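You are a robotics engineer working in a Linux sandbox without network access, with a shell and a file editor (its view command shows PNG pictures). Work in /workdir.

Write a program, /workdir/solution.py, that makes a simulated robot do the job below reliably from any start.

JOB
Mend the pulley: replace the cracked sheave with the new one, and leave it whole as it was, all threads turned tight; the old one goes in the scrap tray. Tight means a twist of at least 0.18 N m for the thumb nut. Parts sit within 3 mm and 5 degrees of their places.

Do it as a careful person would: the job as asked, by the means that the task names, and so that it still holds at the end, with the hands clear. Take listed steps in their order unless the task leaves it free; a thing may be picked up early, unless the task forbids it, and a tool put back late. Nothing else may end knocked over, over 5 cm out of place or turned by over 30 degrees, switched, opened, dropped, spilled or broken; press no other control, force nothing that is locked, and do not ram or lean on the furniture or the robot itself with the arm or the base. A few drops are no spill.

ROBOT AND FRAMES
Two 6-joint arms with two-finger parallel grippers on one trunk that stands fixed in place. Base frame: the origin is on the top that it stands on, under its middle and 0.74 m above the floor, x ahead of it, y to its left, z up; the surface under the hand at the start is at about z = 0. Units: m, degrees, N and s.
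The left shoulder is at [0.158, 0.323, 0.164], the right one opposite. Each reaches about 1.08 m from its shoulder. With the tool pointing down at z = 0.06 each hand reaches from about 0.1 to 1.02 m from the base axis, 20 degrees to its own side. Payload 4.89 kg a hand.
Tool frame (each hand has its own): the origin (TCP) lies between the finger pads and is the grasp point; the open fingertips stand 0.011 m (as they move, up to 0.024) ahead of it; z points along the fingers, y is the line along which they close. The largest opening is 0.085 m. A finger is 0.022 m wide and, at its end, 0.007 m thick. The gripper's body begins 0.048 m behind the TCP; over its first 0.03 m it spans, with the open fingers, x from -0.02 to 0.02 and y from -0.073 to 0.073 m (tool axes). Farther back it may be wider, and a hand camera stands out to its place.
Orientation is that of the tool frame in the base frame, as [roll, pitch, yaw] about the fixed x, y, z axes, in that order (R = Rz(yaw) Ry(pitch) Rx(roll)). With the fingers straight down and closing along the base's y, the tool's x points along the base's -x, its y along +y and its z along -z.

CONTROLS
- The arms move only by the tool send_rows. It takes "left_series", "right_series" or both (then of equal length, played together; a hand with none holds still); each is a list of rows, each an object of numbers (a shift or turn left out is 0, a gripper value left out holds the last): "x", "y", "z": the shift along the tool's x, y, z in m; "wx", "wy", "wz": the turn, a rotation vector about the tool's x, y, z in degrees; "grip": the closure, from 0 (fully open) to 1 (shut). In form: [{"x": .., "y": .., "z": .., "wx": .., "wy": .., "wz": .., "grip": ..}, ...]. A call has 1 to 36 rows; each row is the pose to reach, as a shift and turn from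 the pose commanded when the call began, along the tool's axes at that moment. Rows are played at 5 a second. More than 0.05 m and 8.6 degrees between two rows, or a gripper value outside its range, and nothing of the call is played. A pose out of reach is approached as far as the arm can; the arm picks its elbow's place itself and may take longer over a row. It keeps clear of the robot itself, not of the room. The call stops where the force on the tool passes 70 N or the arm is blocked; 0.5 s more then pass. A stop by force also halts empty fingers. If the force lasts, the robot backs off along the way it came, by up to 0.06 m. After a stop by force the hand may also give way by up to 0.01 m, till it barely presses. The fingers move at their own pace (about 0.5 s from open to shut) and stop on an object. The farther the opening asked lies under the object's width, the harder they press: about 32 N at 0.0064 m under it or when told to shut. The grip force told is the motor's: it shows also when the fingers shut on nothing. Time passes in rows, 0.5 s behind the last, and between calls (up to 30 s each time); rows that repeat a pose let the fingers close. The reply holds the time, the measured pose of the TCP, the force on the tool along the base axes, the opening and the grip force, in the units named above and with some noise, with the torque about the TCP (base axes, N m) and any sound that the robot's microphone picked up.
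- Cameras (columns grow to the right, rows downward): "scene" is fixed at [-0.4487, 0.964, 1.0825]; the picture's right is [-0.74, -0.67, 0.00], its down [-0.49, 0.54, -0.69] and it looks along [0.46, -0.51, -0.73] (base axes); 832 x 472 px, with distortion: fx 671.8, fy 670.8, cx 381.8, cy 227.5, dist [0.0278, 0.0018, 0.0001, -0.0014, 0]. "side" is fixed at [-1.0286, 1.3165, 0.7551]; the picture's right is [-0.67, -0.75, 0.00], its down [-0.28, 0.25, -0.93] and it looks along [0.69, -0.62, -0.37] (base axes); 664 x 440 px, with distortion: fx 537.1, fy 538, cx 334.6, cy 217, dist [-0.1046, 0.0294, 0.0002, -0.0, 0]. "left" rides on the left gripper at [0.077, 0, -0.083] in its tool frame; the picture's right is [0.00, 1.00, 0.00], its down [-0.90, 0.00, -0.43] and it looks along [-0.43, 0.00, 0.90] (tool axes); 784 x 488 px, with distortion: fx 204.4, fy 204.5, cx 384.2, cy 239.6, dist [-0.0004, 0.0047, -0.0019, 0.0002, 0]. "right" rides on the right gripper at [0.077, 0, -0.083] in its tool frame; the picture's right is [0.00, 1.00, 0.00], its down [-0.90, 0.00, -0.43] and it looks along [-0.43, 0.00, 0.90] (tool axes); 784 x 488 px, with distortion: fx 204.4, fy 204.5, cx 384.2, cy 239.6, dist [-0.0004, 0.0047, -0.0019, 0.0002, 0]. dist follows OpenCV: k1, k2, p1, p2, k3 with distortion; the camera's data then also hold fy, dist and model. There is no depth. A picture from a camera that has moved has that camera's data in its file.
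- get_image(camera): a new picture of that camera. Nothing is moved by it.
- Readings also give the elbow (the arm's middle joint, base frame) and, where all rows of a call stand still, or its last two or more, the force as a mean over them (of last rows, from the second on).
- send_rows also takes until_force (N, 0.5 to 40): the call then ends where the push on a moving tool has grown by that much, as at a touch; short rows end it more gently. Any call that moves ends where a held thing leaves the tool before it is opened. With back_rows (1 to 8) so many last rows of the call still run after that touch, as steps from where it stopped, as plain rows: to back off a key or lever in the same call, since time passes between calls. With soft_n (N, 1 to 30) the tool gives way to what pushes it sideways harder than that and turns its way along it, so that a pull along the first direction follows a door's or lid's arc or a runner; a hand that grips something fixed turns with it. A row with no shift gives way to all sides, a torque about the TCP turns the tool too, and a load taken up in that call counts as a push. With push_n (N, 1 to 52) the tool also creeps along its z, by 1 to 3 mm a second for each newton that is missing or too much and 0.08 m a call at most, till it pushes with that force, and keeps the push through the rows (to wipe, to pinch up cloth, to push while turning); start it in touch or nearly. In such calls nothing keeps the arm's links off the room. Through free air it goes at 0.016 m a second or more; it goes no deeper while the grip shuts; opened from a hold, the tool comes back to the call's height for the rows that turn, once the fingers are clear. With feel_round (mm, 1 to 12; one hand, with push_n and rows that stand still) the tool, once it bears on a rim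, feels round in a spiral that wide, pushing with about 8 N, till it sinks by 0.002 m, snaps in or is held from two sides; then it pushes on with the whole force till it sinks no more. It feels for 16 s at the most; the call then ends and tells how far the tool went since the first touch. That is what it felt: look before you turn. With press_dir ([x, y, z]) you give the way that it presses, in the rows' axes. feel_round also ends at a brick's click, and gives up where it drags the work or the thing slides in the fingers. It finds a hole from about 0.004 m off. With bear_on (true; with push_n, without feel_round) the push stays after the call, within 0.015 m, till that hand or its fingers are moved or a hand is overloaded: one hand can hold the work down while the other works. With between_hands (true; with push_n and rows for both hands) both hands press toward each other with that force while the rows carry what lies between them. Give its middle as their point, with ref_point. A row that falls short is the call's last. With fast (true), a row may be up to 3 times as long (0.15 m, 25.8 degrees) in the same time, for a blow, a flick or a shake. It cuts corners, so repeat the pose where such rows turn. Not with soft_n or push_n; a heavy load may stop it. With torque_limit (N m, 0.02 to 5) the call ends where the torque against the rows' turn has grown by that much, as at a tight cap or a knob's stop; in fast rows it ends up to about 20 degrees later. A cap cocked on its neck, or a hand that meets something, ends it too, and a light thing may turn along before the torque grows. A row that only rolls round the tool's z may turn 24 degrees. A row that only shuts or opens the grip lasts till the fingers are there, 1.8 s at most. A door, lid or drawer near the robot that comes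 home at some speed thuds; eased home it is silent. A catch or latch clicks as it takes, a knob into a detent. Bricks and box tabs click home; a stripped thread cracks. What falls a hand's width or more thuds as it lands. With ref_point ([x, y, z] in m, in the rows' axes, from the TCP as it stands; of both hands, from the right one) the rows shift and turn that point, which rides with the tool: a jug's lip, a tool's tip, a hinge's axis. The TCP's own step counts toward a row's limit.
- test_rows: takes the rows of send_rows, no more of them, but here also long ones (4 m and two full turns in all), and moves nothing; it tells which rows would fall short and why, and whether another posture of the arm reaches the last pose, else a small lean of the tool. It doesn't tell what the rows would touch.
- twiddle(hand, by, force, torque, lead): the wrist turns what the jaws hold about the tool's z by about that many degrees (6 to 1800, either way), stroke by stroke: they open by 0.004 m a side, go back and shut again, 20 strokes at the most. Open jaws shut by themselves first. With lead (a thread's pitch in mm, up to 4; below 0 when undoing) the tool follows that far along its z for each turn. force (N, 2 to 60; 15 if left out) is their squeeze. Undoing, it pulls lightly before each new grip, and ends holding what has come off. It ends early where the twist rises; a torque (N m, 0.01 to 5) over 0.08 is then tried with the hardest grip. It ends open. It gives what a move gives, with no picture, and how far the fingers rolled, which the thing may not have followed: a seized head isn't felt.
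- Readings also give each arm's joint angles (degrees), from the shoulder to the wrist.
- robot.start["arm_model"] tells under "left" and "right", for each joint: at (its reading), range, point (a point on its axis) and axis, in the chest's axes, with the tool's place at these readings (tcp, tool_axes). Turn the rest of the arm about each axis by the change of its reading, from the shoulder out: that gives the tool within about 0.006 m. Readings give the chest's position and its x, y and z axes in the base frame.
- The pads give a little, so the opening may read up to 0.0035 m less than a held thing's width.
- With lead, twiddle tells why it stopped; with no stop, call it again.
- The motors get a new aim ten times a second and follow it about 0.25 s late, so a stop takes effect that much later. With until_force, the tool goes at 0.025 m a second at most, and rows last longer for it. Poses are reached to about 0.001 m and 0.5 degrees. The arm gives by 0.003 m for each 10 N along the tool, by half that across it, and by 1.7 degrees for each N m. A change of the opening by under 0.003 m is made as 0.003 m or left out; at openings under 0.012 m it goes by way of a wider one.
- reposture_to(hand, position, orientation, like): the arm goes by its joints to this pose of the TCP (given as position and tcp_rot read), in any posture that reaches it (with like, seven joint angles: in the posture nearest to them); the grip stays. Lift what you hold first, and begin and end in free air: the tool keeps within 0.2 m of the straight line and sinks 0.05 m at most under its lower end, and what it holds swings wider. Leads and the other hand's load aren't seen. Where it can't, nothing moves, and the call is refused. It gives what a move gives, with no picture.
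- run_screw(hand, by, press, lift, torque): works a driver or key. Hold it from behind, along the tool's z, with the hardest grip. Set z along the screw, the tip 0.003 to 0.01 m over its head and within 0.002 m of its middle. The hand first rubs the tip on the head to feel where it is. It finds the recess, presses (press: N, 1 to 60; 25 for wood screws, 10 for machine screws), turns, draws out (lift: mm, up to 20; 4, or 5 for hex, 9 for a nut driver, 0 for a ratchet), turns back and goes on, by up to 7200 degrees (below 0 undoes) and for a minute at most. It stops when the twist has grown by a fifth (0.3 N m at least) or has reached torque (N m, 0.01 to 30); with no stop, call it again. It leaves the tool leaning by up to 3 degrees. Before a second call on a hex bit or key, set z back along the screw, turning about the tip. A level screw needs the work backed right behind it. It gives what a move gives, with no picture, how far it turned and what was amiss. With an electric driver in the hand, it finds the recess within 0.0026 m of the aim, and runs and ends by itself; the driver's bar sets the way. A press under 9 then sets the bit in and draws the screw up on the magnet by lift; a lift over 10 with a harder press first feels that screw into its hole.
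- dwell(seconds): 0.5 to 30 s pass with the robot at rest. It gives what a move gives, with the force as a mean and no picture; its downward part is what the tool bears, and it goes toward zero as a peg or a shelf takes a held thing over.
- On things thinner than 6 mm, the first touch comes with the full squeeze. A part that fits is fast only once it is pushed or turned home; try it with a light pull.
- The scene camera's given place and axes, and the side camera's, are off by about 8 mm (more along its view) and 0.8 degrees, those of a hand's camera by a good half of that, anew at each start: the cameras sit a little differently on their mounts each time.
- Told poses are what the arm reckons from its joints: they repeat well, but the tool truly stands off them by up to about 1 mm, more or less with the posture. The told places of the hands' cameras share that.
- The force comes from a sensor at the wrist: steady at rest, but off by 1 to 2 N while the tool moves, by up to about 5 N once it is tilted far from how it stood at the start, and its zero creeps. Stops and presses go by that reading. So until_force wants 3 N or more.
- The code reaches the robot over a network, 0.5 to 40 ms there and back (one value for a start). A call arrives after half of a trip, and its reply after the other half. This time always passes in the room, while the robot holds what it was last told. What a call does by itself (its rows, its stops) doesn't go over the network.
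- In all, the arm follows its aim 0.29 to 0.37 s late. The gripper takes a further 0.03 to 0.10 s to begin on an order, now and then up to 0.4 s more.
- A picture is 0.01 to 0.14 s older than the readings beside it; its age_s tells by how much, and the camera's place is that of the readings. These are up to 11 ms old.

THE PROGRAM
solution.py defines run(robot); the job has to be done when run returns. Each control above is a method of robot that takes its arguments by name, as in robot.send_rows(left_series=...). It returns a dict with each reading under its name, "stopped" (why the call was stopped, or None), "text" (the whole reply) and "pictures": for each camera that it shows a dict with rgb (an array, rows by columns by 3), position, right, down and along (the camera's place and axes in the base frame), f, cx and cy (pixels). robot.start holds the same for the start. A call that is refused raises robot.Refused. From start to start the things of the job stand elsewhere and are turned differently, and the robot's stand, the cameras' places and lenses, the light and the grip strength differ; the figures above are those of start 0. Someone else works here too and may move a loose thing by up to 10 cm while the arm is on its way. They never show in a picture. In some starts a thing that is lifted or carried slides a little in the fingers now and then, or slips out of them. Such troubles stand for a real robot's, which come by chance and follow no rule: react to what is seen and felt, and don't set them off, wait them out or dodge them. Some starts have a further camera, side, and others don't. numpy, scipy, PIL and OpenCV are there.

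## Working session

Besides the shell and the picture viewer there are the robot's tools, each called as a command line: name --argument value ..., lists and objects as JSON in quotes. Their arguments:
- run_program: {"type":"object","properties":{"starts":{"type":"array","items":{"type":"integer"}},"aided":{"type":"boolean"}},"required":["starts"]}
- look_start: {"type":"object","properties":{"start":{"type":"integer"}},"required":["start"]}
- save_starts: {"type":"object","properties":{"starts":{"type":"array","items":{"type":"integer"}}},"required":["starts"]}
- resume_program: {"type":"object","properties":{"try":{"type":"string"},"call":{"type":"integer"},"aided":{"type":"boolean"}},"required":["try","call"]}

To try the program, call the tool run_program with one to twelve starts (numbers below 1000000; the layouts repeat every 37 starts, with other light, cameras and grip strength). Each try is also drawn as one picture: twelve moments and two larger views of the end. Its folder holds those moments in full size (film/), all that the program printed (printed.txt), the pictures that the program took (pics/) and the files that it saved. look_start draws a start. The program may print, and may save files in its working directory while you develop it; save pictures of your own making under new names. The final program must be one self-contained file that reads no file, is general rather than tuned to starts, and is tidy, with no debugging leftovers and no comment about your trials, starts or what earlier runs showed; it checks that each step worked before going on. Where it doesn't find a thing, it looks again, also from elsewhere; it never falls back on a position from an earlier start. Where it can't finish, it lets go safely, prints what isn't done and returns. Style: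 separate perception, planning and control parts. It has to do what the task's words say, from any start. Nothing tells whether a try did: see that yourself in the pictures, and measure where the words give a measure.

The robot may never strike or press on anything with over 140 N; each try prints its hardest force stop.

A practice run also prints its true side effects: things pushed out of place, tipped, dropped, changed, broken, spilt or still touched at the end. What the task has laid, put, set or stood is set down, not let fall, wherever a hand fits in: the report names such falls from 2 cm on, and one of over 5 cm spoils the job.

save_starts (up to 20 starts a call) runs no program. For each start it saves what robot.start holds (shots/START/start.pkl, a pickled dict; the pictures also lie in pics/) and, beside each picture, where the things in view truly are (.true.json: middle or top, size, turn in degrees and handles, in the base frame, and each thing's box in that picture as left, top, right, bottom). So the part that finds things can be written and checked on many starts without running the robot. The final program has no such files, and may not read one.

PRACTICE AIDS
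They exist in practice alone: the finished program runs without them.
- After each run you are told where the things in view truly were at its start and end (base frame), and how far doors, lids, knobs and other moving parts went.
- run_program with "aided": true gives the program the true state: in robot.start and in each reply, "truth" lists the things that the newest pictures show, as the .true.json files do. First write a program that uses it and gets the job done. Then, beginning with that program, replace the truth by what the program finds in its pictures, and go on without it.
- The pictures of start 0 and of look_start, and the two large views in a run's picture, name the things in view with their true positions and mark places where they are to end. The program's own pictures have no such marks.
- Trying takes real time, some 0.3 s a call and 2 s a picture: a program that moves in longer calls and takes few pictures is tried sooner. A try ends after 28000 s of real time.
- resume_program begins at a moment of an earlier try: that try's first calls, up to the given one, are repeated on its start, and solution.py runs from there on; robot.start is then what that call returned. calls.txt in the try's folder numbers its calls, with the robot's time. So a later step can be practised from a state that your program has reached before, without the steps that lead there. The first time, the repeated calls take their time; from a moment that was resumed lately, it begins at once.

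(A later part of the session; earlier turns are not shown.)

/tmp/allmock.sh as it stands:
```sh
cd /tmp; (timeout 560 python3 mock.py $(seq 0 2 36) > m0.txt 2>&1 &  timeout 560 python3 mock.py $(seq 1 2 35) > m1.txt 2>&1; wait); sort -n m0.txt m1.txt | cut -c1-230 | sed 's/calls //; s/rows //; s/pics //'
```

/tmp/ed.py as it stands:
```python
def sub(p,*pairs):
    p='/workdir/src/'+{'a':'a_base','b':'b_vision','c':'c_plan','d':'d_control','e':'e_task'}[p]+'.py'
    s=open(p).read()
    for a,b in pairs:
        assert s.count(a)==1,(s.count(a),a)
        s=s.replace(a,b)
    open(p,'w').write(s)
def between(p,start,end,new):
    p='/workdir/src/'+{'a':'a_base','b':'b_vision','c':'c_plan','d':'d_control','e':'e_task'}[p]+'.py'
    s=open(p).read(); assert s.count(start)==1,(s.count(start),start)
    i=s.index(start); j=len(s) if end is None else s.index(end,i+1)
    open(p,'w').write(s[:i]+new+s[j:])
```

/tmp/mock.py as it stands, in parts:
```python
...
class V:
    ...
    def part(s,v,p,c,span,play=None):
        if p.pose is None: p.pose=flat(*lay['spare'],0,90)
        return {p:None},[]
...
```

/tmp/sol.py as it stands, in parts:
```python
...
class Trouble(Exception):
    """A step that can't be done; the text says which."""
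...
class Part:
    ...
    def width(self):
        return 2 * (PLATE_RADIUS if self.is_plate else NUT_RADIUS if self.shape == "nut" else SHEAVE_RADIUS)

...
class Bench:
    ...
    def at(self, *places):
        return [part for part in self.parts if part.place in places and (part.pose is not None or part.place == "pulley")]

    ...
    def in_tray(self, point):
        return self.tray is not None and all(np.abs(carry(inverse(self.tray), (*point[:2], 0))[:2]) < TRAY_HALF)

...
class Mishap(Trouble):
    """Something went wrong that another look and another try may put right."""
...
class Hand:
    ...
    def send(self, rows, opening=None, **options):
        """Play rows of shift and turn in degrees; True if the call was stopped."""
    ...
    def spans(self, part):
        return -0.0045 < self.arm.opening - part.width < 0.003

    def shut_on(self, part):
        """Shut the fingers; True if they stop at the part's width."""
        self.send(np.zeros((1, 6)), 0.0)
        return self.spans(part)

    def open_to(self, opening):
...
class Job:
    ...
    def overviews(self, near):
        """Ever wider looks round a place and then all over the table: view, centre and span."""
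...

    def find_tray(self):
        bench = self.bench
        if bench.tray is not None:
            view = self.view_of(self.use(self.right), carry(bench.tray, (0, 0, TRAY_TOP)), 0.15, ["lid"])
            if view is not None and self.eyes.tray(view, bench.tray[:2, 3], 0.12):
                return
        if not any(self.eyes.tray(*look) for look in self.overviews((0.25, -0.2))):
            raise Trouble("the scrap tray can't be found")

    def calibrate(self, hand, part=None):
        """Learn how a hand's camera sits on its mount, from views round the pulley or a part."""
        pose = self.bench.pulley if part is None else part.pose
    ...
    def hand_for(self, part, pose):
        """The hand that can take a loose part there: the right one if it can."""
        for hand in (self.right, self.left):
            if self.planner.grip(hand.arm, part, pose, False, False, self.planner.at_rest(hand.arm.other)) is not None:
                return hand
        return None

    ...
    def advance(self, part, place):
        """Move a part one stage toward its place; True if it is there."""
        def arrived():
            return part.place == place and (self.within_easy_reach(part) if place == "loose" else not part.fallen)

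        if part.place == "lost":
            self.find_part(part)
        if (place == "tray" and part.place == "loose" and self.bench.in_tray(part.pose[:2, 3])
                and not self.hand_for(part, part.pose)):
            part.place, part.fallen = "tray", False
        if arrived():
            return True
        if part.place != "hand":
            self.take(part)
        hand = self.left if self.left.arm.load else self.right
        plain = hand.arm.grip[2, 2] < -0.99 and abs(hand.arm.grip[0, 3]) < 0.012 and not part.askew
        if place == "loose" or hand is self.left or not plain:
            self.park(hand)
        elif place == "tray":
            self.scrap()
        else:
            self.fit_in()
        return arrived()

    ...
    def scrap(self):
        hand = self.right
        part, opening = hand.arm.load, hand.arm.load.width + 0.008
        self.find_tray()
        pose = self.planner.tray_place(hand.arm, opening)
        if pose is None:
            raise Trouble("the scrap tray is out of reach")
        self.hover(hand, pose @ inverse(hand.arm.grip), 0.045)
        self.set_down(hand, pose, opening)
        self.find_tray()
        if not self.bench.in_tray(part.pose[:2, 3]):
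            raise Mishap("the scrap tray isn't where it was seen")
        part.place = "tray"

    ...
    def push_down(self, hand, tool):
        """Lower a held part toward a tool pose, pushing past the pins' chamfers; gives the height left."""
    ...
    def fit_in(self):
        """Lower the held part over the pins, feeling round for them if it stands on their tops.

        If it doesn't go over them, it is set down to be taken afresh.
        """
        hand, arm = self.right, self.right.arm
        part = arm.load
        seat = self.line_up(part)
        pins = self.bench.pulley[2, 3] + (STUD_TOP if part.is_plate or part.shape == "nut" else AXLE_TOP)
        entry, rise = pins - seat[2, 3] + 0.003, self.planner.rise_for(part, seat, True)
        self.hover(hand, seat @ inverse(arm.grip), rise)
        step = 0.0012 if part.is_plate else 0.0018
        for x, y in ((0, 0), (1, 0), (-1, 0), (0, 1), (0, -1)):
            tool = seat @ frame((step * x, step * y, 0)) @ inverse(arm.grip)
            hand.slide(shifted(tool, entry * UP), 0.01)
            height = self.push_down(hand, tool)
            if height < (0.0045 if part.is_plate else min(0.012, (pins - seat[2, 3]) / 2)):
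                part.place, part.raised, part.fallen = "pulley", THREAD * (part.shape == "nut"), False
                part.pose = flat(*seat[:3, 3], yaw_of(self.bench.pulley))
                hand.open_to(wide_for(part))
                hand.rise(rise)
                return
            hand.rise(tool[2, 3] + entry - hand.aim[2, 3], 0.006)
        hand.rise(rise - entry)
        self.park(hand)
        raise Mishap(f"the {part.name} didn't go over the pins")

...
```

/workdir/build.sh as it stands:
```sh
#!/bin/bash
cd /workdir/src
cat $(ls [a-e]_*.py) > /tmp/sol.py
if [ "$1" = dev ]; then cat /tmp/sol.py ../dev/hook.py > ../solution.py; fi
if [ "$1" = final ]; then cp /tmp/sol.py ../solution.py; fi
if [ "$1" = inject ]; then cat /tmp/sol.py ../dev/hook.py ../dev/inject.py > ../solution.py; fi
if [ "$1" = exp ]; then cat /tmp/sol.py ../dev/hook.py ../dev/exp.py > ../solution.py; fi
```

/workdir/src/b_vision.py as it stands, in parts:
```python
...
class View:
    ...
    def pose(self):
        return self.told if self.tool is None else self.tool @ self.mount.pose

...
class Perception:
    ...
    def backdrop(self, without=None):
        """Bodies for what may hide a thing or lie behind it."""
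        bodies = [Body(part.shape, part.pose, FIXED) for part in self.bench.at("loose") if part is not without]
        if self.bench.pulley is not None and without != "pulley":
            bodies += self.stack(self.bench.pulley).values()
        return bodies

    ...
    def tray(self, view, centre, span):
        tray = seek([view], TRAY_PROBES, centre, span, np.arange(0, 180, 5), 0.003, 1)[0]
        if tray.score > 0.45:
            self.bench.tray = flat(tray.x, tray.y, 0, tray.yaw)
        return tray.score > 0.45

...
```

```bash
cd /tmp; cat > e39.py <<'E'
from ed import *
sub('d',('''        """Shut the fingers; True if they stop at the part's width."""
        self.send(np.zeros((1, 6)), 0.0)
        return self.spans(part)
''','''        """Shut the fingers; True if they stop at the part's width, and not for a force stop."""
        return not self.send(np.zeros((1, 6)), 0.0) and self.spans(part)
'''))
sub('b',('''FIXED) for part in self.bench.at("loose") if part is not without]''','''FIXED) for part in self.bench.at("loose", "tray") if part is not without]'''))
sub('e',('''    def find_tray(self):
        bench = self.bench
''','''    def find_tray(self):
        """Find the scrap tray; gives the view that shows it."""
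        bench = self.bench
'''),
('''bench.tray[:2, 3], 0.12):
                return
        if not any(self.eyes.tray(*look) for look in self.overviews((0.25, -0.2))):
            raise Trouble("the scrap tray can't be found")
''','''bench.tray[:2, 3], 0.12):
                return view
        for view, centre, span in self.overviews((0.25, -0.2)):
            if self.eyes.tray(view, centre, span):
                return view
        raise Trouble("the scrap tray can't be found")
'''),
('''                and not self.hand_for(part, part.pose)):
''','''                and not (part.fallen and self.hand_for(part, part.pose))):
'''),
('''        self.find_tray()
        if not self.bench.in_tray(part.pose[:2, 3]):
            raise Mishap("the scrap tray isn't where it was seen")
''','''        seen = self.eyes.part(self.find_tray(), part, part.pose[:2, 3], 0.12)
        if not seen or not self.bench.in_tray(part.pose[:2, 3]):
            part.place = "lost"
            raise Mishap(f"the {part.name} isn't seen in the scrap tray")
'''),
('''            height = self.push_down(hand, tool)
            if height < (0.0045 if part.is_plate else min(0.012, (pins - seat[2, 3]) / 2)):
''','''            if self.push_down(hand, tool) < (0.0045 if part.is_plate else min(0.01, (pins - seat[2, 3]) / 2)):
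'''))
E
python3 e39.py; cd /workdir; ./build.sh exp; python3 /tmp/mock.py 3 9; grep -n "Perception\." /tmp/mock.py | head -20
```

```text
3 ok calls 344 rows 2148 pics 34 cpu 8 | r:new(35) 9, r:fir 8, r:sec 10, r:out 15, r:upp 14, r:mid 20 
9 ok calls 331 rows 2062 pics 33 cpu 7 | r:fir 8, r:sec 8, r:out 14, r:upp 10, r:mid 19 
```

run_program --starts '[22,0,13,19,30,36]' --aided true

```text
start 22: the program ran to its end; ended at 847 s after 483 calls; force stops 0; side effects: none; picture: runs/038_start22/film.png
truly, at the start (base frame, m): pulley shell middle [0.119, 0.043, 0.037], turned -103.0 degrees; sheave middle [0.195, 0.359, 0.007], turned 158.0 degrees; middle plate middle [0.114, 0.023, 0.039], turned -103.0 degrees; outer cheek middle [0.114, 0.023, 0.055], turned -103.0 degrees; thumb nut middle [0.125, 0.068, 0.066], turned -103.0 degrees; thumb nut middle [0.103, -0.022, 0.066], turned -103.0 degrees; scrap top [0.117, -0.19, 0.004], turned -90.0 degrees; leaflet middle [0.378, 0.106, 0.133], turned -87.0 degrees; scrap tray middle [0.117, -0.19, 0.015], turned -90.0 degrees
truly, at the end (base frame, m): pulley shell middle [0.118, 0.044, 0.037], turned -104.0 degrees; sheave middle [0.114, 0.024, 0.019], turned -158.0 degrees; middle plate middle [0.113, 0.024, 0.039], turned -103.0 degrees; sheave middle [0.113, 0.023, 0.043], turned -92.0 degrees; outer cheek middle [0.114, 0.023, 0.055], turned -103.0 degrees; thumb nut middle [0.124, 0.068, 0.066], turned 5.0 degrees; thumb nut middle [0.102, -0.021, 0.066], turned -144.0 degrees; cracked sheave middle [0.117, -0.17, 0.011], turned -90.0 degrees; scrap top [0.117, -0.19, 0.004], turned -90.0 degrees; scrap tray middle [0.117, -0.19, 0.015], turned -90.0 degrees; leaflet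 middle [0.378, 0.106, 0.133], turned -87.0 degrees
new she 10.3; Mishap: the fingers didn't shut on the new sheave.
new she 10.1; Mishap: the fingers didn't shut on the new sheave.
outer c 2.6; upper s 6.5; middle  3.0; lower s 10.4; Mishap: the fingers didn't shut on the lower sheave.
lower s 5.4; middle  2.1; upper s 7.7; outer c 3.4; first t 3.2; second  6.1; Mishap: the right hand finds no free way.
The first thumb nut is tight: 0.30 N m.
The second thumb nut is tight: 0.30 N m.
The pulley is mended.

start 0: the program ran to its end; ended at 1164 s after 640 calls; force stops 0; side effects: none; picture: runs/038_start0/film.png
truly, at the start (base frame, m): pulley shell middle [0.12, 0.159, 0.037], turned -55.0 degrees; sheave middle [-0.051, 0.469, 0.007], turned 10.0 degrees; middle plate middle [0.132, 0.142, 0.039], turned -55.0 degrees; outer cheek middle [0.132, 0.142, 0.055], turned -55.0 degrees; thumb nut middle [0.105, 0.18, 0.066], turned -55.0 degrees; thumb nut middle [0.159, 0.105, 0.066], turned -55.0 degrees; scrap top [0.117, -0.14, 0.004], turned -90.0 degrees; leaflet middle [0.396, 0.212, 0.133], turned -89.0 degrees
truly, at the end (base frame, m): pulley shell middle [0.12, 0.158, 0.037], turned -55.0 degrees; sheave middle [0.132, 0.141, 0.019], turned -168.0 degrees; middle plate middle [0.131, 0.141, 0.039], turned -55.0 degrees; sheave middle [0.132, 0.141, 0.043], turned -101.0 degrees; outer cheek middle [0.132, 0.141, 0.055], turned -54.0 degrees; thumb nut middle [0.105, 0.179, 0.066], turned 52.0 degrees; thumb nut middle [0.158, 0.104, 0.066], turned -91.0 degrees; cracked sheave middle [0.117, -0.124, 0.011], turned -90.0 degrees; scrap top [0.117, -0.14, 0.004], turned -90.0 degrees; scrap tray middle [0.117, -0.14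, 0.015], turned -90.0 degrees
new she 9.6; Mishap: the fingers didn't shut on the new sheave.
new she 8.0; Mishap: the fingers didn't shut on the new sheave.
Mishap: the new sheave didn't come to stand where it should.
Mishap: the new sheave didn't come to stand where it should.
Mishap: the new sheave didn't come to stand where it should.
outer c 2.1; upper s 8.2; Mishap: the upper sheave didn't come to stand where it should.
Mishap: the upper sheave didn't come to stand where it should.
Mishap: the upper sheave didn't come to stand where it should.
middle  2.0; lower s 9.3; Mishap: the lower sheave didn't come to stand where it should.
middle  2.5; Mishap: the middle plate slipped from the fingers.
upper s 9.6; outer c 4.7; Mishap: the outer cheek slipped from the fingers.
first t 4.3; second  3.7; The first thumb nut is tight: 0.28 N m.
The second thumb nut is tight: 0.29 N m.
The pulley is mended.

start 13: the program ran to its end; ended at 793 s after 432 calls; force stops 0; side effects: none; picture: runs/038_start13/film.png
truly, at the start (base frame, m): pulley shell middle [0.175, 0.153, 0.037], turned -93.0 degrees; sheave middle [0.16, 0.522, 0.007], turned -55.0 degrees; middle plate middle [0.173, 0.133, 0.039], turned -93.0 degrees; sheave middle [0.173, 0.133, 0.043], turned -93.0 degrees; outer cheek middle [0.173, 0.133, 0.055], turned -93.0 degrees; thumb nut middle [0.176, 0.178, 0.066], turned -93.0 degrees; thumb nut middle [0.171, 0.087, 0.066], turned -93.0 degrees; cracked sheave middle [0.173, 0.133, 0.019], turned -93.0 degrees; scrap top [0.167, -0.14, 0.004], turned -90.0 degrees; leaflet middle [0.452, 0.19, 0.133], turned -93.0 degrees; scrap tray middle [0.167, -0.14, 0.015], turned -90.0 degrees
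truly, at the end (base frame, m): pulley shell middle [0.173, 0.155, 0.037], turned -94.0 degrees; sheave middle [0.172, 0.135, 0.019], turned 150.0 degrees; middle plate middle [0.172, 0.134, 0.039], turned -95.0 degrees; sheave middle [0.172, 0.134, 0.043], turned -95.0 degrees; outer cheek middle [0.172, 0.135, 0.055], turned -95.0 degrees; thumb nut middle [0.175, 0.18, 0.066], turned -153.0 degrees; thumb nut middle [0.168, 0.089, 0.066], turned -166.0 degrees; cracked sheave middle [0.166, -0.121, 0.011], turned 90.0 degrees; scrap top [0.167, -0.14, 0.004], turned -90.0 degrees; scrap tray middle [0.167, -0.14, 0.015], turned -90.0 degrees
new she 5.9; outer c 2.8; upper s 6.0; middle  3.0; lower s 6.5; new she 10.3; middle  3.3; upper s 9.9; outer c 4.3; first t 4.9; second  8.4; The first thumb nut is tight: 0.27 N m.
The second thumb nut is tight: 0.28 N m.
The pulley is mended.

start 19: the program ran to its end; ended at 937 s after 544 calls; force stops 1, the hardest at 70 N; side effects: none; picture: runs/038_start19/film.png
truly, at the start (base frame, m): pulley shell middle [0.269, 0.157, 0.037], turned -41.0 degrees; sheave middle [0.258, 0.352, 0.007], turned 118.0 degrees; middle plate middle [0.285, 0.144, 0.039], turned -41.0 degrees; sheave middle [0.285, 0.144, 0.043], turned -41.0 degrees; outer cheek middle [0.285, 0.144, 0.055], turned -41.0 degrees; thumb nut middle [0.25, 0.174, 0.066], turned -41.0 degrees; thumb nut middle [0.32, 0.114, 0.066], turned -41.0 degrees; cracked sheave middle [0.285, 0.144, 0.019], turned -41.0 degrees; scrap top [0.267, -0.19, 0.004], turned -90.0 degrees; leaflet middle [0.561, 0.032, 0.133], turned -90.0 degrees; scrap tray middle [0.267, -0.19, 0.015], turned -90.0 degrees
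truly, at the end (base frame, m): pulley shell middle [0.27, 0.156, 0.037], turned -41.0 degrees; sheave middle [0.286, 0.143, 0.019], turned 58.0 degrees; middle plate middle [0.286, 0.143, 0.039], turned -40.0 degrees; sheave middle [0.286, 0.142, 0.043], turned 7.0 degrees; outer cheek middle [0.286, 0.142, 0.055], turned -40.0 degrees; thumb nut middle [0.251, 0.172, 0.066], turned -89.0 degrees; thumb nut middle [0.321, 0.113, 0.066], turned -47.0 degrees; cracked sheave middle [0.267, -0.189, 0.011], turned -92.0 degrees; scrap top [0.267, -0.19, 0.004], turned -90.0 degrees; scrap tray middle [0.267, -0.19, 0.015], turned -90.0 degrees; leaflet middle [0.561, 0.032, 0.133], turned -90.0 degrees
new she 6.1; Mishap: the new sheave slipped from the fingers.
new she 9.7; Mishap: the new sheave didn't come to stand where it should.
Mishap: the new sheave didn't come to stand where it should.
Mishap: the new sheave didn't come to stand where it should.
Mishap: the first thumb nut slipped from the fingers.
outer c 5.1; Mishap: the fingers didn't shut on the outer cheek.
outer c 3.5; upper s 5.5; Mishap: the upper sheave didn't come to stand where it should.
Mishap: the upper sheave didn't come to stand where it should.
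Mishap: the upper sheave didn't come to stand where it should.
middle  4.7; lower s 5.5; middle  3.7; upper s 7.4; first t 5.5; second  7.7; Mishap: the fingers didn't shut on the second thumb nut.
second  6.8; The first thumb nut is tight: 0.27 N m.
The second thumb nut is tight: 0.30 N m.
The pulley is mended.

start 30: the program ran to its end; ended at 953 s after 508 calls; force stops 0; side effects: none; picture: runs/038_start30/film.png
truly, at the start (base frame, m): pulley shell middle [0.143, 0.17, 0.037], turned -77.0 degrees; sheave middle [-0.076, 0.44, 0.007], turned 96.0 degrees; middle plate middle [0.148, 0.15, 0.039], turned -77.0 degrees; sheave middle [0.148, 0.15, 0.043], turned -77.0 degrees; outer cheek middle [0.148, 0.15, 0.055], turned -77.0 degrees; thumb nut middle [0.137, 0.194, 0.066], turned -77.0 degrees; thumb nut middle [0.158, 0.105, 0.066], turned -77.0 degrees; cracked sheave middle [0.148, 0.15, 0.019], turned -77.0 degrees; scrap top [0.117, -0.14, 0.004], turned -90.0 degrees; leaflet middle [0.384, 0.123, 0.133], turned -87.0 degrees; scrap tray middle [0.117, -0.14, 0.015], turned -90.0 degrees
truly, at the end (base frame, m): pulley shell middle [0.142, 0.17, 0.037], turned -77.0 degrees; sheave middle [0.147, 0.15, 0.019], turned 159.0 degrees; middle plate middle [0.147, 0.15, 0.039], turned -78.0 degrees; sheave middle [0.147, 0.15, 0.043], turned -87.0 degrees; outer cheek middle [0.147, 0.15, 0.055], turned -77.0 degrees; thumb nut middle [0.137, 0.195, 0.066], turned 68.0 degrees; thumb nut middle [0.157, 0.105, 0.066], turned -141.0 degrees; cracked sheave middle [0.117, -0.123, 0.011], turned -90.0 degrees; scrap top [0.117, -0.14, 0.004], turned -90.0 degrees; scrap tray middle [0.117, -0.14, 0.015], turned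 -90.0 degrees; leaflet middle [0.384, 0.123, 0.133], turned -87.0 degrees
Mishap: the left hand fell short.
new she 7.7; Mishap: the new sheave slipped from the fingers.
new she 9.7; Mishap: the fingers didn't shut on the new sheave.
outer c 3.7; upper s 7.8; Mishap: the upper sheave didn't come to stand where it should.
Mishap: the upper sheave didn't come to stand where it should.
middle  3.0; lower s 8.2; middle  4.8; upper s 9.4; outer c 4.4; first t 6.4; second  3.6; The first thumb nut is tight: 0.30 N m.
The second thumb nut is tight: 0.28 N m.
The pulley is mended.

start 36: the program ran to its end; ended at 879 s after 476 calls; force stops 0; side effects: none; picture: runs/038_start36/film.png
truly, at the start (base frame, m): pulley shell middle [0.195, 0.154, 0.037], turned -110.0 degrees; sheave middle [0.225, 0.417, 0.007], turned 86.0 degrees; middle plate middle [0.188, 0.134, 0.039], turned -110.0 degrees; outer cheek middle [0.188, 0.134, 0.055], turned -110.0 degrees; thumb nut middle [0.204, 0.177, 0.066], turned -110.0 degrees; thumb nut middle [0.172, 0.091, 0.066], turned -110.0 degrees; scrap top [0.167, -0.19, 0.004], turned -90.0 degrees; leaflet middle [0.4, 0.19, 0.133], turned -94.0 degrees
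truly, at the end (base frame, m): pulley shell middle [0.195, 0.154, 0.037], turned -110.0 degrees; sheave middle [0.188, 0.135, 0.019], turned -45.0 degrees; middle plate middle [0.188, 0.135, 0.039], turned -110.0 degrees; sheave middle [0.187, 0.134, 0.043], turned -98.0 degrees; outer cheek middle [0.187, 0.134, 0.055], turned -110.0 degrees; thumb nut middle [0.203, 0.177, 0.066], turned -9.0 degrees; thumb nut middle [0.171, 0.091, 0.066], turned -127.0 degrees; cracked sheave middle [0.166, -0.174, 0.011], turned -120.0 degrees; scrap top [0.167, -0.19, 0.004], turned -90.0 degrees; scrap tray middle [0.167, -0.19, 0.015], turned -90.0 degrees
new she 7.1; outer c 3.6; upper s 7.3; middle  4.1; lower s 10.0; Mishap: the fingers didn't shut on the lower sheave.
lower s 10.1; Mishap: the fingers didn't shut on the lower sheave.
new she 10.2; middle  2.1; upper s 5.8; outer c 3.6; first t 4.6; second  7.7; Mishap: the fingers didn't shut on the second thumb nut.
second  6.0; The first thumb nut is tight: 0.26 N m.
The second thumb nut is tight: 0.29 N m.
The pulley is mended.
```

```bash
cd /workdir && ./build.sh final && ./build.sh && python3 /tmp/mock.py 3 9 | tail -5; cmp solution.py /tmp/sol.py && echo same; wc -l solution.py; cat build.sh
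```

```text
3 ok calls 344 rows 2148 pics 34 cpu 6 | r:new(35) 9, r:fir 8, r:sec 10, r:out 15, r:upp 14, r:mid 20 
9 ok calls 331 rows 2062 pics 33 cpu 6 | r:fir 8, r:sec 8, r:out 14, r:upp 10, r:mid 19 
same
2506 solution.py
#!/bin/bash
cd /workdir/src
cat $(ls [a-e]_*.py) > /tmp/sol.py
if [ "$1" = dev ]; then cat /tmp/sol.py ../dev/hook.py > ../solution.py; fi
if [ "$1" = final ]; then cp /tmp/sol.py ../solution.py; fi
if [ "$1" = inject ]; then cat /tmp/sol.py ../dev/hook.py ../dev/inject.py > ../solution.py; fi
if [ "$1" = exp ]; then cat /tmp/sol.py ../dev/hook.py ../dev/exp.py > ../solution.py; fi
```

```bash
cd /workdir && bash /tmp/allmock.sh >/dev/null 2>&1; cat /tmp/m0.txt /tmp/m1.txt | awk '{print $2}' | sort | uniq -c; cmp solution.py /tmp/sol.py && echo same; grep -nE "truth|open\(|pickle|imwrite|\.save" solution.py | head; md5sum solution.py
```

```text
     37 ok
same
96787c9dd7eccd68d61c6d8647fd610b  solution.py
```

run_program --starts '[2000,3002,4005,5006,6009,7011,8013,9016,10019,11023]'

```text
start 2000: the program ran to its end; ended at 749 s after 430 calls; force stops 0; side effects: none; picture: runs/039_start2000/film.png
truly, at the start (base frame, m): pulley shell middle [0.259, 0.11, 0.037], turned -108.0 degrees; sheave middle [0.079, 0.196, 0.007], turned 67.0 degrees; middle plate middle [0.253, 0.09, 0.039], turned -108.0 degrees; sheave middle [0.253, 0.09, 0.043], turned -108.0 degrees; outer cheek middle [0.253, 0.09, 0.055], turned -108.0 degrees; thumb nut middle [0.267, 0.134, 0.066], turned -108.0 degrees; thumb nut middle [0.239, 0.046, 0.066], turned -108.0 degrees; cracked sheave middle [0.253, 0.09, 0.019], turned -108.0 degrees; scrap top [0.267, -0.14, 0.004], turned -90.0 degrees; leaflet middle [0.534, 0.131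, 0.133], turned -91.0 degrees
truly, at the end (base frame, m): pulley shell middle [0.26, 0.109, 0.037], turned -108.0 degrees; middle plate middle [0.253, 0.09, 0.039], turned -108.0 degrees; outer cheek middle [0.253, 0.09, 0.055], turned -108.0 degrees; thumb nut middle [0.267, 0.133, 0.066], turned -5.0 degrees; thumb nut middle [0.239, 0.046, 0.066], turned -91.0 degrees; cracked sheave middle [0.267, -0.141, 0.011], turned -119.0 degrees; scrap top [0.267, -0.14, 0.004], turned -90.0 degrees; scrap tray middle [0.267, -0.14, 0.015], turned -90.0 degrees
The first thumb nut is tight: 0.34 N m.
The second thumb nut is tight: 0.34 N m.
The pulley is mended.

start 3002: the program ran to its end; ended at 813 s after 448 calls; force stops 0; side effects: none; picture: runs/039_start3002/film.png
truly, at the start (base frame, m): pulley shell middle [0.317, 0.225, 0.037], turned -52.0 degrees; sheave middle [0.2, 0.487, 0.007], turned 159.0 degrees; middle plate middle [0.329, 0.208, 0.039], turned -52.0 degrees; sheave middle [0.329, 0.208, 0.043], turned -52.0 degrees; outer cheek middle [0.329, 0.208, 0.055], turned -52.0 degrees; thumb nut middle [0.301, 0.245, 0.066], turned -52.0 degrees; thumb nut middle [0.357, 0.172, 0.066], turned -52.0 degrees; cracked sheave middle [0.329, 0.208, 0.019], turned -52.0 degrees; scrap top [0.317, -0.14, 0.004], turned -90.0 degrees; leaflet middle [0.552, 0.222, 0.133], turned -85.0 degrees; scrap tray middle [0.317, -0.14, 0.015], turned -90.0 degrees
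truly, at the end (base frame, m): pulley shell middle [0.317, 0.223, 0.037], turned -52.0 degrees; sheave middle [0.329, 0.207, 0.019], turned 107.0 degrees; middle plate middle [0.329, 0.207, 0.039], turned -52.0 degrees; sheave middle [0.329, 0.207, 0.043], turned -53.0 degrees; outer cheek middle [0.329, 0.207, 0.055], turned -52.0 degrees; thumb nut middle [0.301, 0.243, 0.066], turned -87.0 degrees; thumb nut middle [0.358, 0.171, 0.066], turned -125.0 degrees; cracked sheave middle [0.316, -0.14, 0.011], turned -89.0 degrees; scrap top [0.317, -0.14, 0.004], turned -90.0 degrees; scrap tray middle [0.317, -0.14, 0.015], turned -90.0 degrees
The first thumb nut is tight: 0.31 N m.
The second thumb nut is tight: 0.34 N m.
The pulley is mended.

start 4005: the program ran to its end; ended at 710 s after 406 calls; force stops 0; side effects: none; picture: runs/039_start4005/film.png
truly, at the start (base frame, m): pulley shell middle [0.292, 0.18, 0.037], turned -79.0 degrees; sheave middle [0.384, 0.408, 0.007], turned 136.0 degrees; middle plate middle [0.296, 0.159, 0.039], turned -79.0 degrees; sheave middle [0.296, 0.159, 0.043], turned -79.0 degrees; outer cheek middle [0.296, 0.159, 0.055], turned -79.0 degrees; thumb nut middle [0.287, 0.205, 0.066], turned -79.0 degrees; thumb nut middle [0.305, 0.114, 0.066], turned -79.0 degrees; cracked sheave middle [0.296, 0.159, 0.019], turned -79.0 degrees; scrap top [0.317, -0.14, 0.004], turned -90.0 degrees; leaflet middle [0.573, 0.238, 0.133], turned -99.0 degrees; scrap tray middle [0.317, -0.14, 0.015], turned -90.0 degrees
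truly, at the end (base frame, m): pulley shell middle [0.293, 0.181, 0.037], turned -79.0 degrees; sheave middle [0.297, 0.161, 0.019], turned 116.0 degrees; middle plate middle [0.296, 0.161, 0.039], turned -79.0 degrees; sheave middle [0.296, 0.16, 0.043], turned -79.0 degrees; outer cheek middle [0.296, 0.16, 0.055], turned -79.0 degrees; thumb nut middle [0.288, 0.205, 0.066], turned 29.0 degrees; thumb nut middle [0.305, 0.115, 0.066], turned -34.0 degrees; cracked sheave middle [0.317, -0.139, 0.011], turned -90.0 degrees; scrap top [0.317, -0.14, 0.004], turned -90.0 degrees; scrap tray middle [0.317, -0.14, 0.015], turned -90.0 degrees
The first thumb nut is tight: 0.27 N m.
The second thumb nut is tight: 0.30 N m.
The pulley is mended.

start 5006: the program ran to its end; ended at 784 s after 430 calls; force stops 0; side effects: none; picture: runs/039_start5006/film.png
truly, at the start (base frame, m): pulley shell middle [0.345, 0.132, 0.037], turned -107.0 degrees; sheave middle [0.314, 0.42, 0.007], turned -74.0 degrees; middle plate middle [0.339, 0.112, 0.039], turned -107.0 degrees; sheave middle [0.339, 0.112, 0.043], turned -107.0 degrees; outer cheek middle [0.339, 0.112, 0.055], turned -107.0 degrees; thumb nut middle [0.352, 0.156, 0.066], turned -107.0 degrees; thumb nut middle [0.326, 0.068, 0.066], turned -107.0 degrees; cracked sheave middle [0.339, 0.112, 0.019], turned -107.0 degrees; scrap top [0.317, -0.14, 0.004], turned -90.0 degrees; leaflet middle [0.552, 0.255, 0.133], turned -84.0 degrees; scrap tray middle [0.317, -0.14, 0.015], turned -90.0 degrees
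truly, at the end (base frame, m): pulley shell middle [0.345, 0.132, 0.037], turned -107.0 degrees; sheave middle [0.339, 0.112, 0.019], turned 118.0 degrees; middle plate middle [0.339, 0.112, 0.039], turned -107.0 degrees; outer cheek middle [0.339, 0.111, 0.055], turned -107.0 degrees; thumb nut middle [0.352, 0.156, 0.066], turned -7.0 degrees; thumb nut middle [0.325, 0.068, 0.066], turned -150.0 degrees; cracked sheave middle [0.317, -0.14, 0.011], turned -119.0 degrees; scrap top [0.317, -0.14, 0.004], turned -90.0 degrees; scrap tray middle [0.317, -0.14, 0.015], turned -90.0 degrees
The first thumb nut is tight: 0.26 N m.
The second thumb nut is tight: 0.28 N m.
The pulley is mended.

start 6009: the program ran to its end; ended at 809 s after 437 calls; force stops 0; side effects: none; picture: runs/039_start6009/film.png
truly, at the start (base frame, m): pulley shell middle [0.18, 0.238, 0.037], turned -34.0 degrees; sheave middle [0.028, 0.231, 0.007], turned -7.0 degrees; middle plate middle [0.197, 0.227, 0.039], turned -34.0 degrees; sheave middle [0.197, 0.227, 0.043], turned -34.0 degrees; outer cheek middle [0.197, 0.227, 0.055], turned -34.0 degrees; thumb nut middle [0.159, 0.253, 0.066], turned -34.0 degrees; thumb nut middle [0.236, 0.201, 0.066], turned -34.0 degrees; cracked sheave middle [0.197, 0.227, 0.019], turned -34.0 degrees; scrap top [0.167, -0.14, 0.004], turned -90.0 degrees; leaflet middle [0.437, 0.205, 0.133], turned -98.0 degrees
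truly, at the end (base frame, m): pulley shell middle [0.181, 0.238, 0.037], turned -34.0 degrees; sheave middle [0.198, 0.227, 0.019], turned -132.0 degrees; middle plate middle [0.198, 0.226, 0.039], turned -35.0 degrees; sheave middle [0.198, 0.227, 0.043], turned -35.0 degrees; outer cheek middle [0.198, 0.227, 0.055], turned -35.0 degrees; thumb nut middle [0.16, 0.252, 0.066], turned 93.0 degrees; thumb nut middle [0.236, 0.201, 0.066], turned -56.0 degrees; cracked sheave middle [0.168, -0.123, 0.011], turned -119.0 degrees; scrap top [0.167, -0.14, 0.004], turned -90.0 degrees; scrap tray middle [0.167, -0.14, 0.015], turned -90.0 degrees
The first thumb nut is tight: 0.39 N m.
The second thumb nut is tight: 0.38 N m.
The pulley is mended.

start 7011: the program ran to its end; ended at 747 s after 402 calls; force stops 0; side effects: none; picture: runs/039_start7011/film.png
truly, at the start (base frame, m): pulley shell middle [0.209, 0.09, 0.037], turned -103.0 degrees; sheave middle [0.035, 0.242, 0.007], turned 132.0 degrees; middle plate middle [0.204, 0.07, 0.039], turned -103.0 degrees; sheave middle [0.204, 0.07, 0.043], turned -103.0 degrees; outer cheek middle [0.204, 0.07, 0.055], turned -103.0 degrees; thumb nut middle [0.214, 0.115, 0.066], turned -103.0 degrees; thumb nut middle [0.194, 0.025, 0.066], turned -103.0 degrees; cracked sheave middle [0.204, 0.07, 0.019], turned -103.0 degrees; scrap top [0.217, -0.19, 0.004], turned -90.0 degrees; leaflet middle [0.485, 0.2, 0.133], turned -81.0 degrees
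truly, at the end (base frame, m): pulley shell middle [0.21, 0.092, 0.037], turned -101.0 degrees; sheave middle [0.206, 0.072, 0.019], turned 101.0 degrees; middle plate middle [0.206, 0.073, 0.039], turned -101.0 degrees; sheave middle [0.206, 0.072, 0.043], turned -120.0 degrees; outer cheek middle [0.205, 0.072, 0.055], turned -101.0 degrees; thumb nut middle [0.215, 0.117, 0.066], turned -170.0 degrees; thumb nut middle [0.197, 0.027, 0.066], turned -57.0 degrees; cracked sheave middle [0.219, -0.189, 0.011], turned -119.0 degrees; scrap top [0.217, -0.19, 0.004], turned -90.0 degrees; scrap tray middle [0.217, -0.19, 0.015], turned -90.0 degrees
The first thumb nut is tight: 0.29 N m.
The second thumb nut is tight: 0.33 N m.
The pulley is mended.

start 8013: the program ran to its end; ended at 795 s after 439 calls; force stops 0; side effects: none; picture: runs/039_start8013/film.png
truly, at the start (base frame, m): pulley shell middle [0.169, 0.073, 0.037], turned -102.0 degrees; sheave middle [0.265, 0.395, 0.007], turned -10.0 degrees; middle plate middle [0.165, 0.053, 0.039], turned -102.0 degrees; outer cheek middle [0.165, 0.053, 0.055], turned -102.0 degrees; thumb nut middle [0.174, 0.098, 0.066], turned -102.0 degrees; thumb nut middle [0.156, 0.008, 0.066], turned -102.0 degrees; scrap top [0.167, -0.19, 0.004], turned -90.0 degrees; leaflet middle [0.418, 0.105, 0.133], turned -95.0 degrees
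truly, at the end (base frame, m): pulley shell middle [0.17, 0.073, 0.037], turned -102.0 degrees; sheave middle [0.166, 0.053, 0.019], turned 67.0 degrees; middle plate middle [0.166, 0.053, 0.039], turned -102.0 degrees; sheave middle [0.166, 0.053, 0.043], turned -91.0 degrees; outer cheek middle [0.166, 0.053, 0.055], turned -101.0 degrees; thumb nut middle [0.175, 0.098, 0.066], turned 21.0 degrees; thumb nut middle [0.156, 0.008, 0.066], turned -62.0 degrees; cracked sheave middle [0.182, -0.191, 0.011], turned -151.0 degrees; scrap top [0.167, -0.19, 0.004], turned -90.0 degrees; scrap tray middle [0.167, -0.19, 0.015], turned -90.0 degrees; leaflet middle [0.418, 0.105, 0.133], turned -95.0 degrees
Mishap: the fingers didn't shut on the second thumb nut.
The first thumb nut is tight: 0.27 N m.
The second thumb nut is tight: 0.32 N m.
The pulley is mended.

start 9016: the program ran to its end; ended at 871 s after 483 calls; force stops 0; side effects: none; picture: runs/039_start9016/film.png
truly, at the start (base frame, m): pulley shell middle [0.292, 0.121, 0.037], turned -86.0 degrees; sheave middle [0.251, 0.505, 0.007], turned 97.0 degrees; middle plate middle [0.294, 0.1, 0.039], turned -86.0 degrees; sheave middle [0.294, 0.1, 0.043], turned -86.0 degrees; outer cheek middle [0.294, 0.1, 0.055], turned -86.0 degrees; thumb nut middle [0.291, 0.146, 0.066], turned -86.0 degrees; thumb nut middle [0.297, 0.054, 0.066], turned -86.0 degrees; cracked sheave middle [0.294, 0.1, 0.019], turned -86.0 degrees; scrap top [0.267, -0.14, 0.004], turned -90.0 degrees; leaflet middle [0.537, 0.078, 0.133], turned -82.0 degrees; scrap tray middle [0.267, -0.14, 0.015], turned -90.0 degrees
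truly, at the end (base frame, m): pulley shell middle [0.292, 0.121, 0.037], turned -86.0 degrees; sheave middle [0.294, 0.101, 0.019], turned 28.0 degrees; middle plate middle [0.294, 0.101, 0.039], turned -86.0 degrees; sheave middle [0.294, 0.1, 0.043], turned -75.0 degrees; outer cheek middle [0.294, 0.101, 0.055], turned -86.0 degrees; thumb nut middle [0.29, 0.146, 0.066], turned 52.0 degrees; thumb nut middle [0.297, 0.055, 0.066], turned -98.0 degrees; cracked sheave middle [0.266, -0.14, 0.011], turned -120.0 degrees; scrap top [0.267, -0.14, 0.004], turned -90.0 degrees; scrap tray middle [0.267, -0.14, 0.015], turned -90.0 degrees; leaflet middle [0.537, 0.078, 0.133], turned -82.0 degrees
The first thumb nut is tight: 0.27 N m.
The second thumb nut is tight: 0.28 N m.
The pulley is mended.

start 10019: the program ran to its end; ended at 809 s after 442 calls; force stops 0; side effects: none; picture: runs/039_start10019/film.png
truly, at the start (base frame, m): pulley shell middle [0.238, 0.118, 0.037], turned -105.0 degrees; sheave middle [0.251, 0.437, 0.007], turned 105.0 degrees; middle plate middle [0.233, 0.098, 0.039], turned -105.0 degrees; sheave middle [0.233, 0.098, 0.043], turned -105.0 degrees; outer cheek middle [0.233, 0.098, 0.055], turned -105.0 degrees; thumb nut middle [0.245, 0.143, 0.066], turned -105.0 degrees; thumb nut middle [0.221, 0.054, 0.066], turned -105.0 degrees; cracked sheave middle [0.233, 0.098, 0.019], turned -105.0 degrees; scrap top [0.217, -0.14, 0.004], turned -90.0 degrees; leaflet middle [0.486, 0.17, 0.133], turned -93.0 degrees; scrap tray middle [0.217, -0.14, 0.015], turned -90.0 degrees
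truly, at the end (base frame, m): pulley shell middle [0.239, 0.118, 0.037], turned -105.0 degrees; sheave middle [0.233, 0.098, 0.019], turned -149.0 degrees; middle plate middle [0.233, 0.098, 0.039], turned -105.0 degrees; outer cheek middle [0.233, 0.098, 0.055], turned -105.0 degrees; thumb nut middle [0.245, 0.142, 0.066], turned 3.0 degrees; thumb nut middle [0.221, 0.053, 0.066], turned -64.0 degrees; cracked sheave middle [0.218, -0.125, 0.011], turned -119.0 degrees; scrap top [0.217, -0.14, 0.004], turned -90.0 degrees; scrap tray middle [0.217, -0.14, 0.015], turned -90.0 degrees
The first thumb nut is tight: 0.26 N m.
The second thumb nut is tight: 0.26 N m.
The pulley is mended.

start 11023: the program ran to its end; ended at 806 s after 470 calls; force stops 0; side effects: none; picture: runs/039_start11023/film.png
truly, at the start (base frame, m): pulley shell middle [0.351, 0.126, 0.037], turned -108.0 degrees; sheave middle [0.322, 0.392, 0.007], turned 175.0 degrees; middle plate middle [0.345, 0.106, 0.039], turned -108.0 degrees; sheave middle [0.345, 0.106, 0.043], turned -108.0 degrees; outer cheek middle [0.345, 0.106, 0.055], turned -108.0 degrees; thumb nut middle [0.359, 0.15, 0.066], turned -108.0 degrees; thumb nut middle [0.331, 0.063, 0.066], turned -108.0 degrees; cracked sheave middle [0.345, 0.106, 0.019], turned -108.0 degrees; scrap top [0.317, -0.24, 0.004], turned -90.0 degrees; leaflet middle [0.566, -0.002, 0.133], turned -84.0 degrees; scrap tray middle [0.317, -0.24, 0.015], turned -90.0 degrees
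truly, at the end (base frame, m): pulley shell middle [0.351, 0.126, 0.037], turned -109.0 degrees; sheave middle [0.345, 0.107, 0.019], turned 158.0 degrees; middle plate middle [0.345, 0.107, 0.039], turned -108.0 degrees; sheave middle [0.345, 0.107, 0.043], turned -118.0 degrees; outer cheek middle [0.344, 0.107, 0.055], turned -108.0 degrees; thumb nut middle [0.359, 0.15, 0.066], turned 13.0 degrees; thumb nut middle [0.33, 0.063, 0.066], turned -140.0 degrees; cracked sheave middle [0.317, -0.239, 0.011], turned 60.0 degrees; scrap top [0.317, -0.24, 0.004], turned -90.0 degrees; scrap tray middle [0.317, -0.24, 0.015], turned -90.0 degrees; leaflet middle [0.566, -0.002, 0.133], turned -84.0 degrees
The first thumb nut is tight: 0.34 N m.
The second thumb nut is tight: 0.28 N m.
The pulley is mended.
```

View /workdir/runs/039_start2000/film.png

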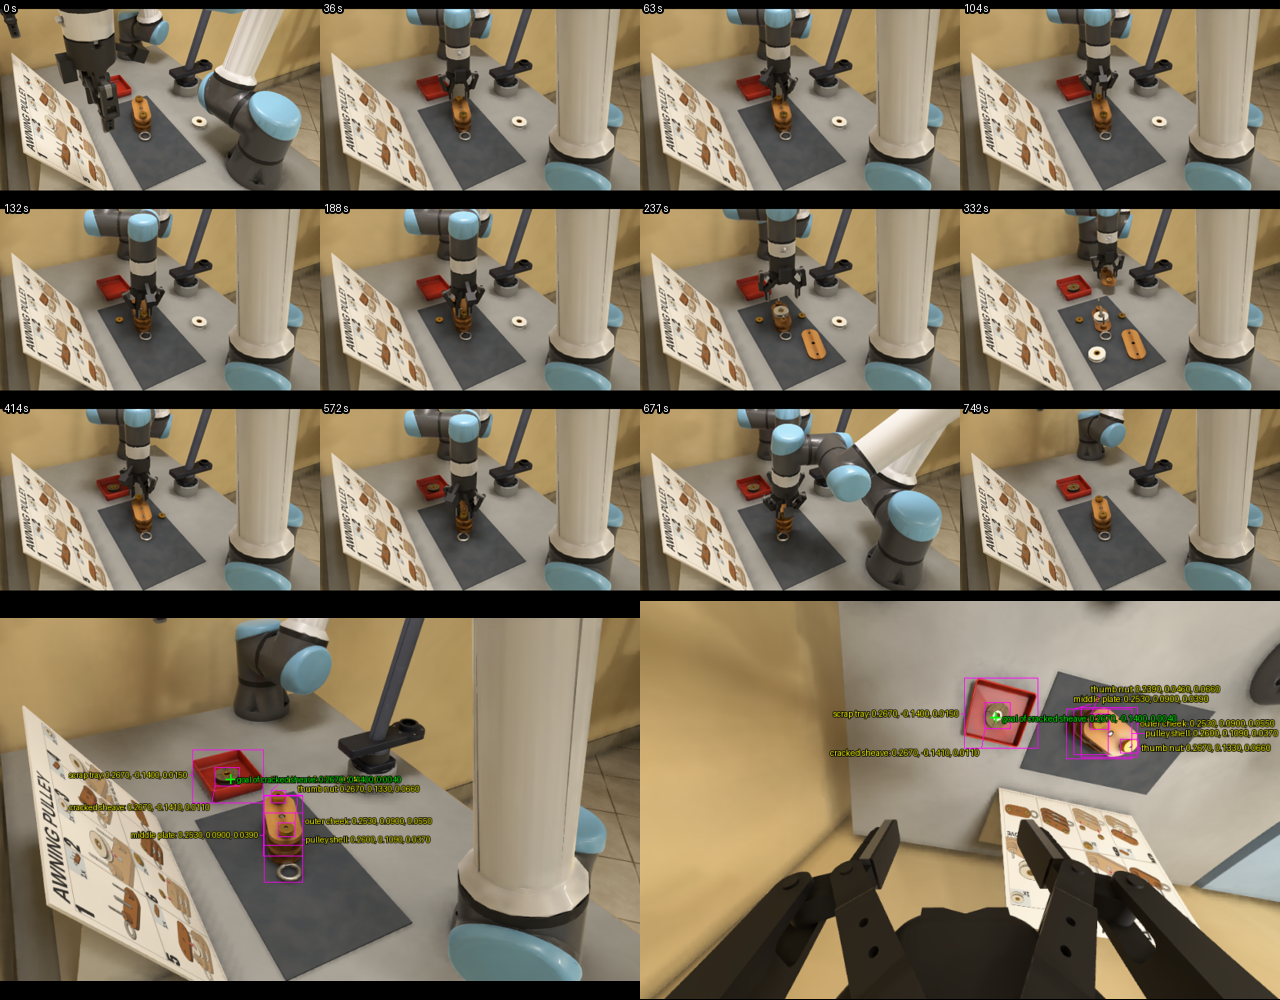

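```bash
cd /workdir/runs; for s in 2000 5006 10019 8013; do echo == $s; ls 039_start$s; ls 039_start$s/pics | grep png | tail -8; ls 039_start$s/film; done; for d in 039_start*; do echo $d $(grep -ciE "left the|slip|stopped" $d/calls.txt); done; head -5 039_start8013/calls.txt
```

```text
== 2000
calls.txt
film
film.png
pics
printed.txt
solution.py
317_right.png
319_right.png
326_right.png
365_right.png
373_right.png
465_right.png
468_right.png
479_right.png
00_0s.png
01_36s.png
02_63s.png
03_104s.png
04_132s.png
05_188s.png
06_237s.png
07_332s.png
08_414s.png
09_572s.png
10_671s.png
11_749s.png
== 5006
calls.txt
film
film.png
pics
printed.txt
solution.py
329_right.png
331_right.png
340_right.png
378_right.png
385_right.png
467_right.png
469_right.png
479_right.png
00_0s.png
01_32s.png
02_57s.png
03_99s.png
04_133s.png
05_191s.png
06_243s.png
07_340s.png
08_422s.png
09_582s.png
10_681s.png
11_784s.png
== 10019
calls.txt
film
film.png
pics
printed.txt
solution.py
337_right.png
339_right.png
347_right.png
385_right.png
392_right.png
479_right.png
481_right.png
491_right.png
00_0s.png
01_37s.png
02_62s.png
03_100s.png
04_137s.png
05_195s.png
06_248s.png
07_344s.png
08_427s.png
09_594s.png
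10_696s.png
11_809s.png
== 8013
calls.txt
film
film.png
pics
printed.txt
solution.py
340_right.png
347_right.png
351_right.png
353_right.png
360_right.png
398_right.png
404_right.png
490_right.png
00_0s.png
01_31s.png
02_57s.png
03_93s.png
04_140s.png
05_198s.png
06_252s.png
07_353s.png
08_486s.png
09_633s.png
10_704s.png
11_795s.png
039_start10019 0
039_start11023 0
039_start2000 0
039_start3002 0
039_start4005 0
039_start5006 0
039_start6009 0
039_start7011 0
039_start8013 0
039_start9016 0
1 1.3 s send_rows
2 2.1 s send_rows
3 5.2 s send_rows
4 9.1 s send_rows
5 11.9 s send_rows
```

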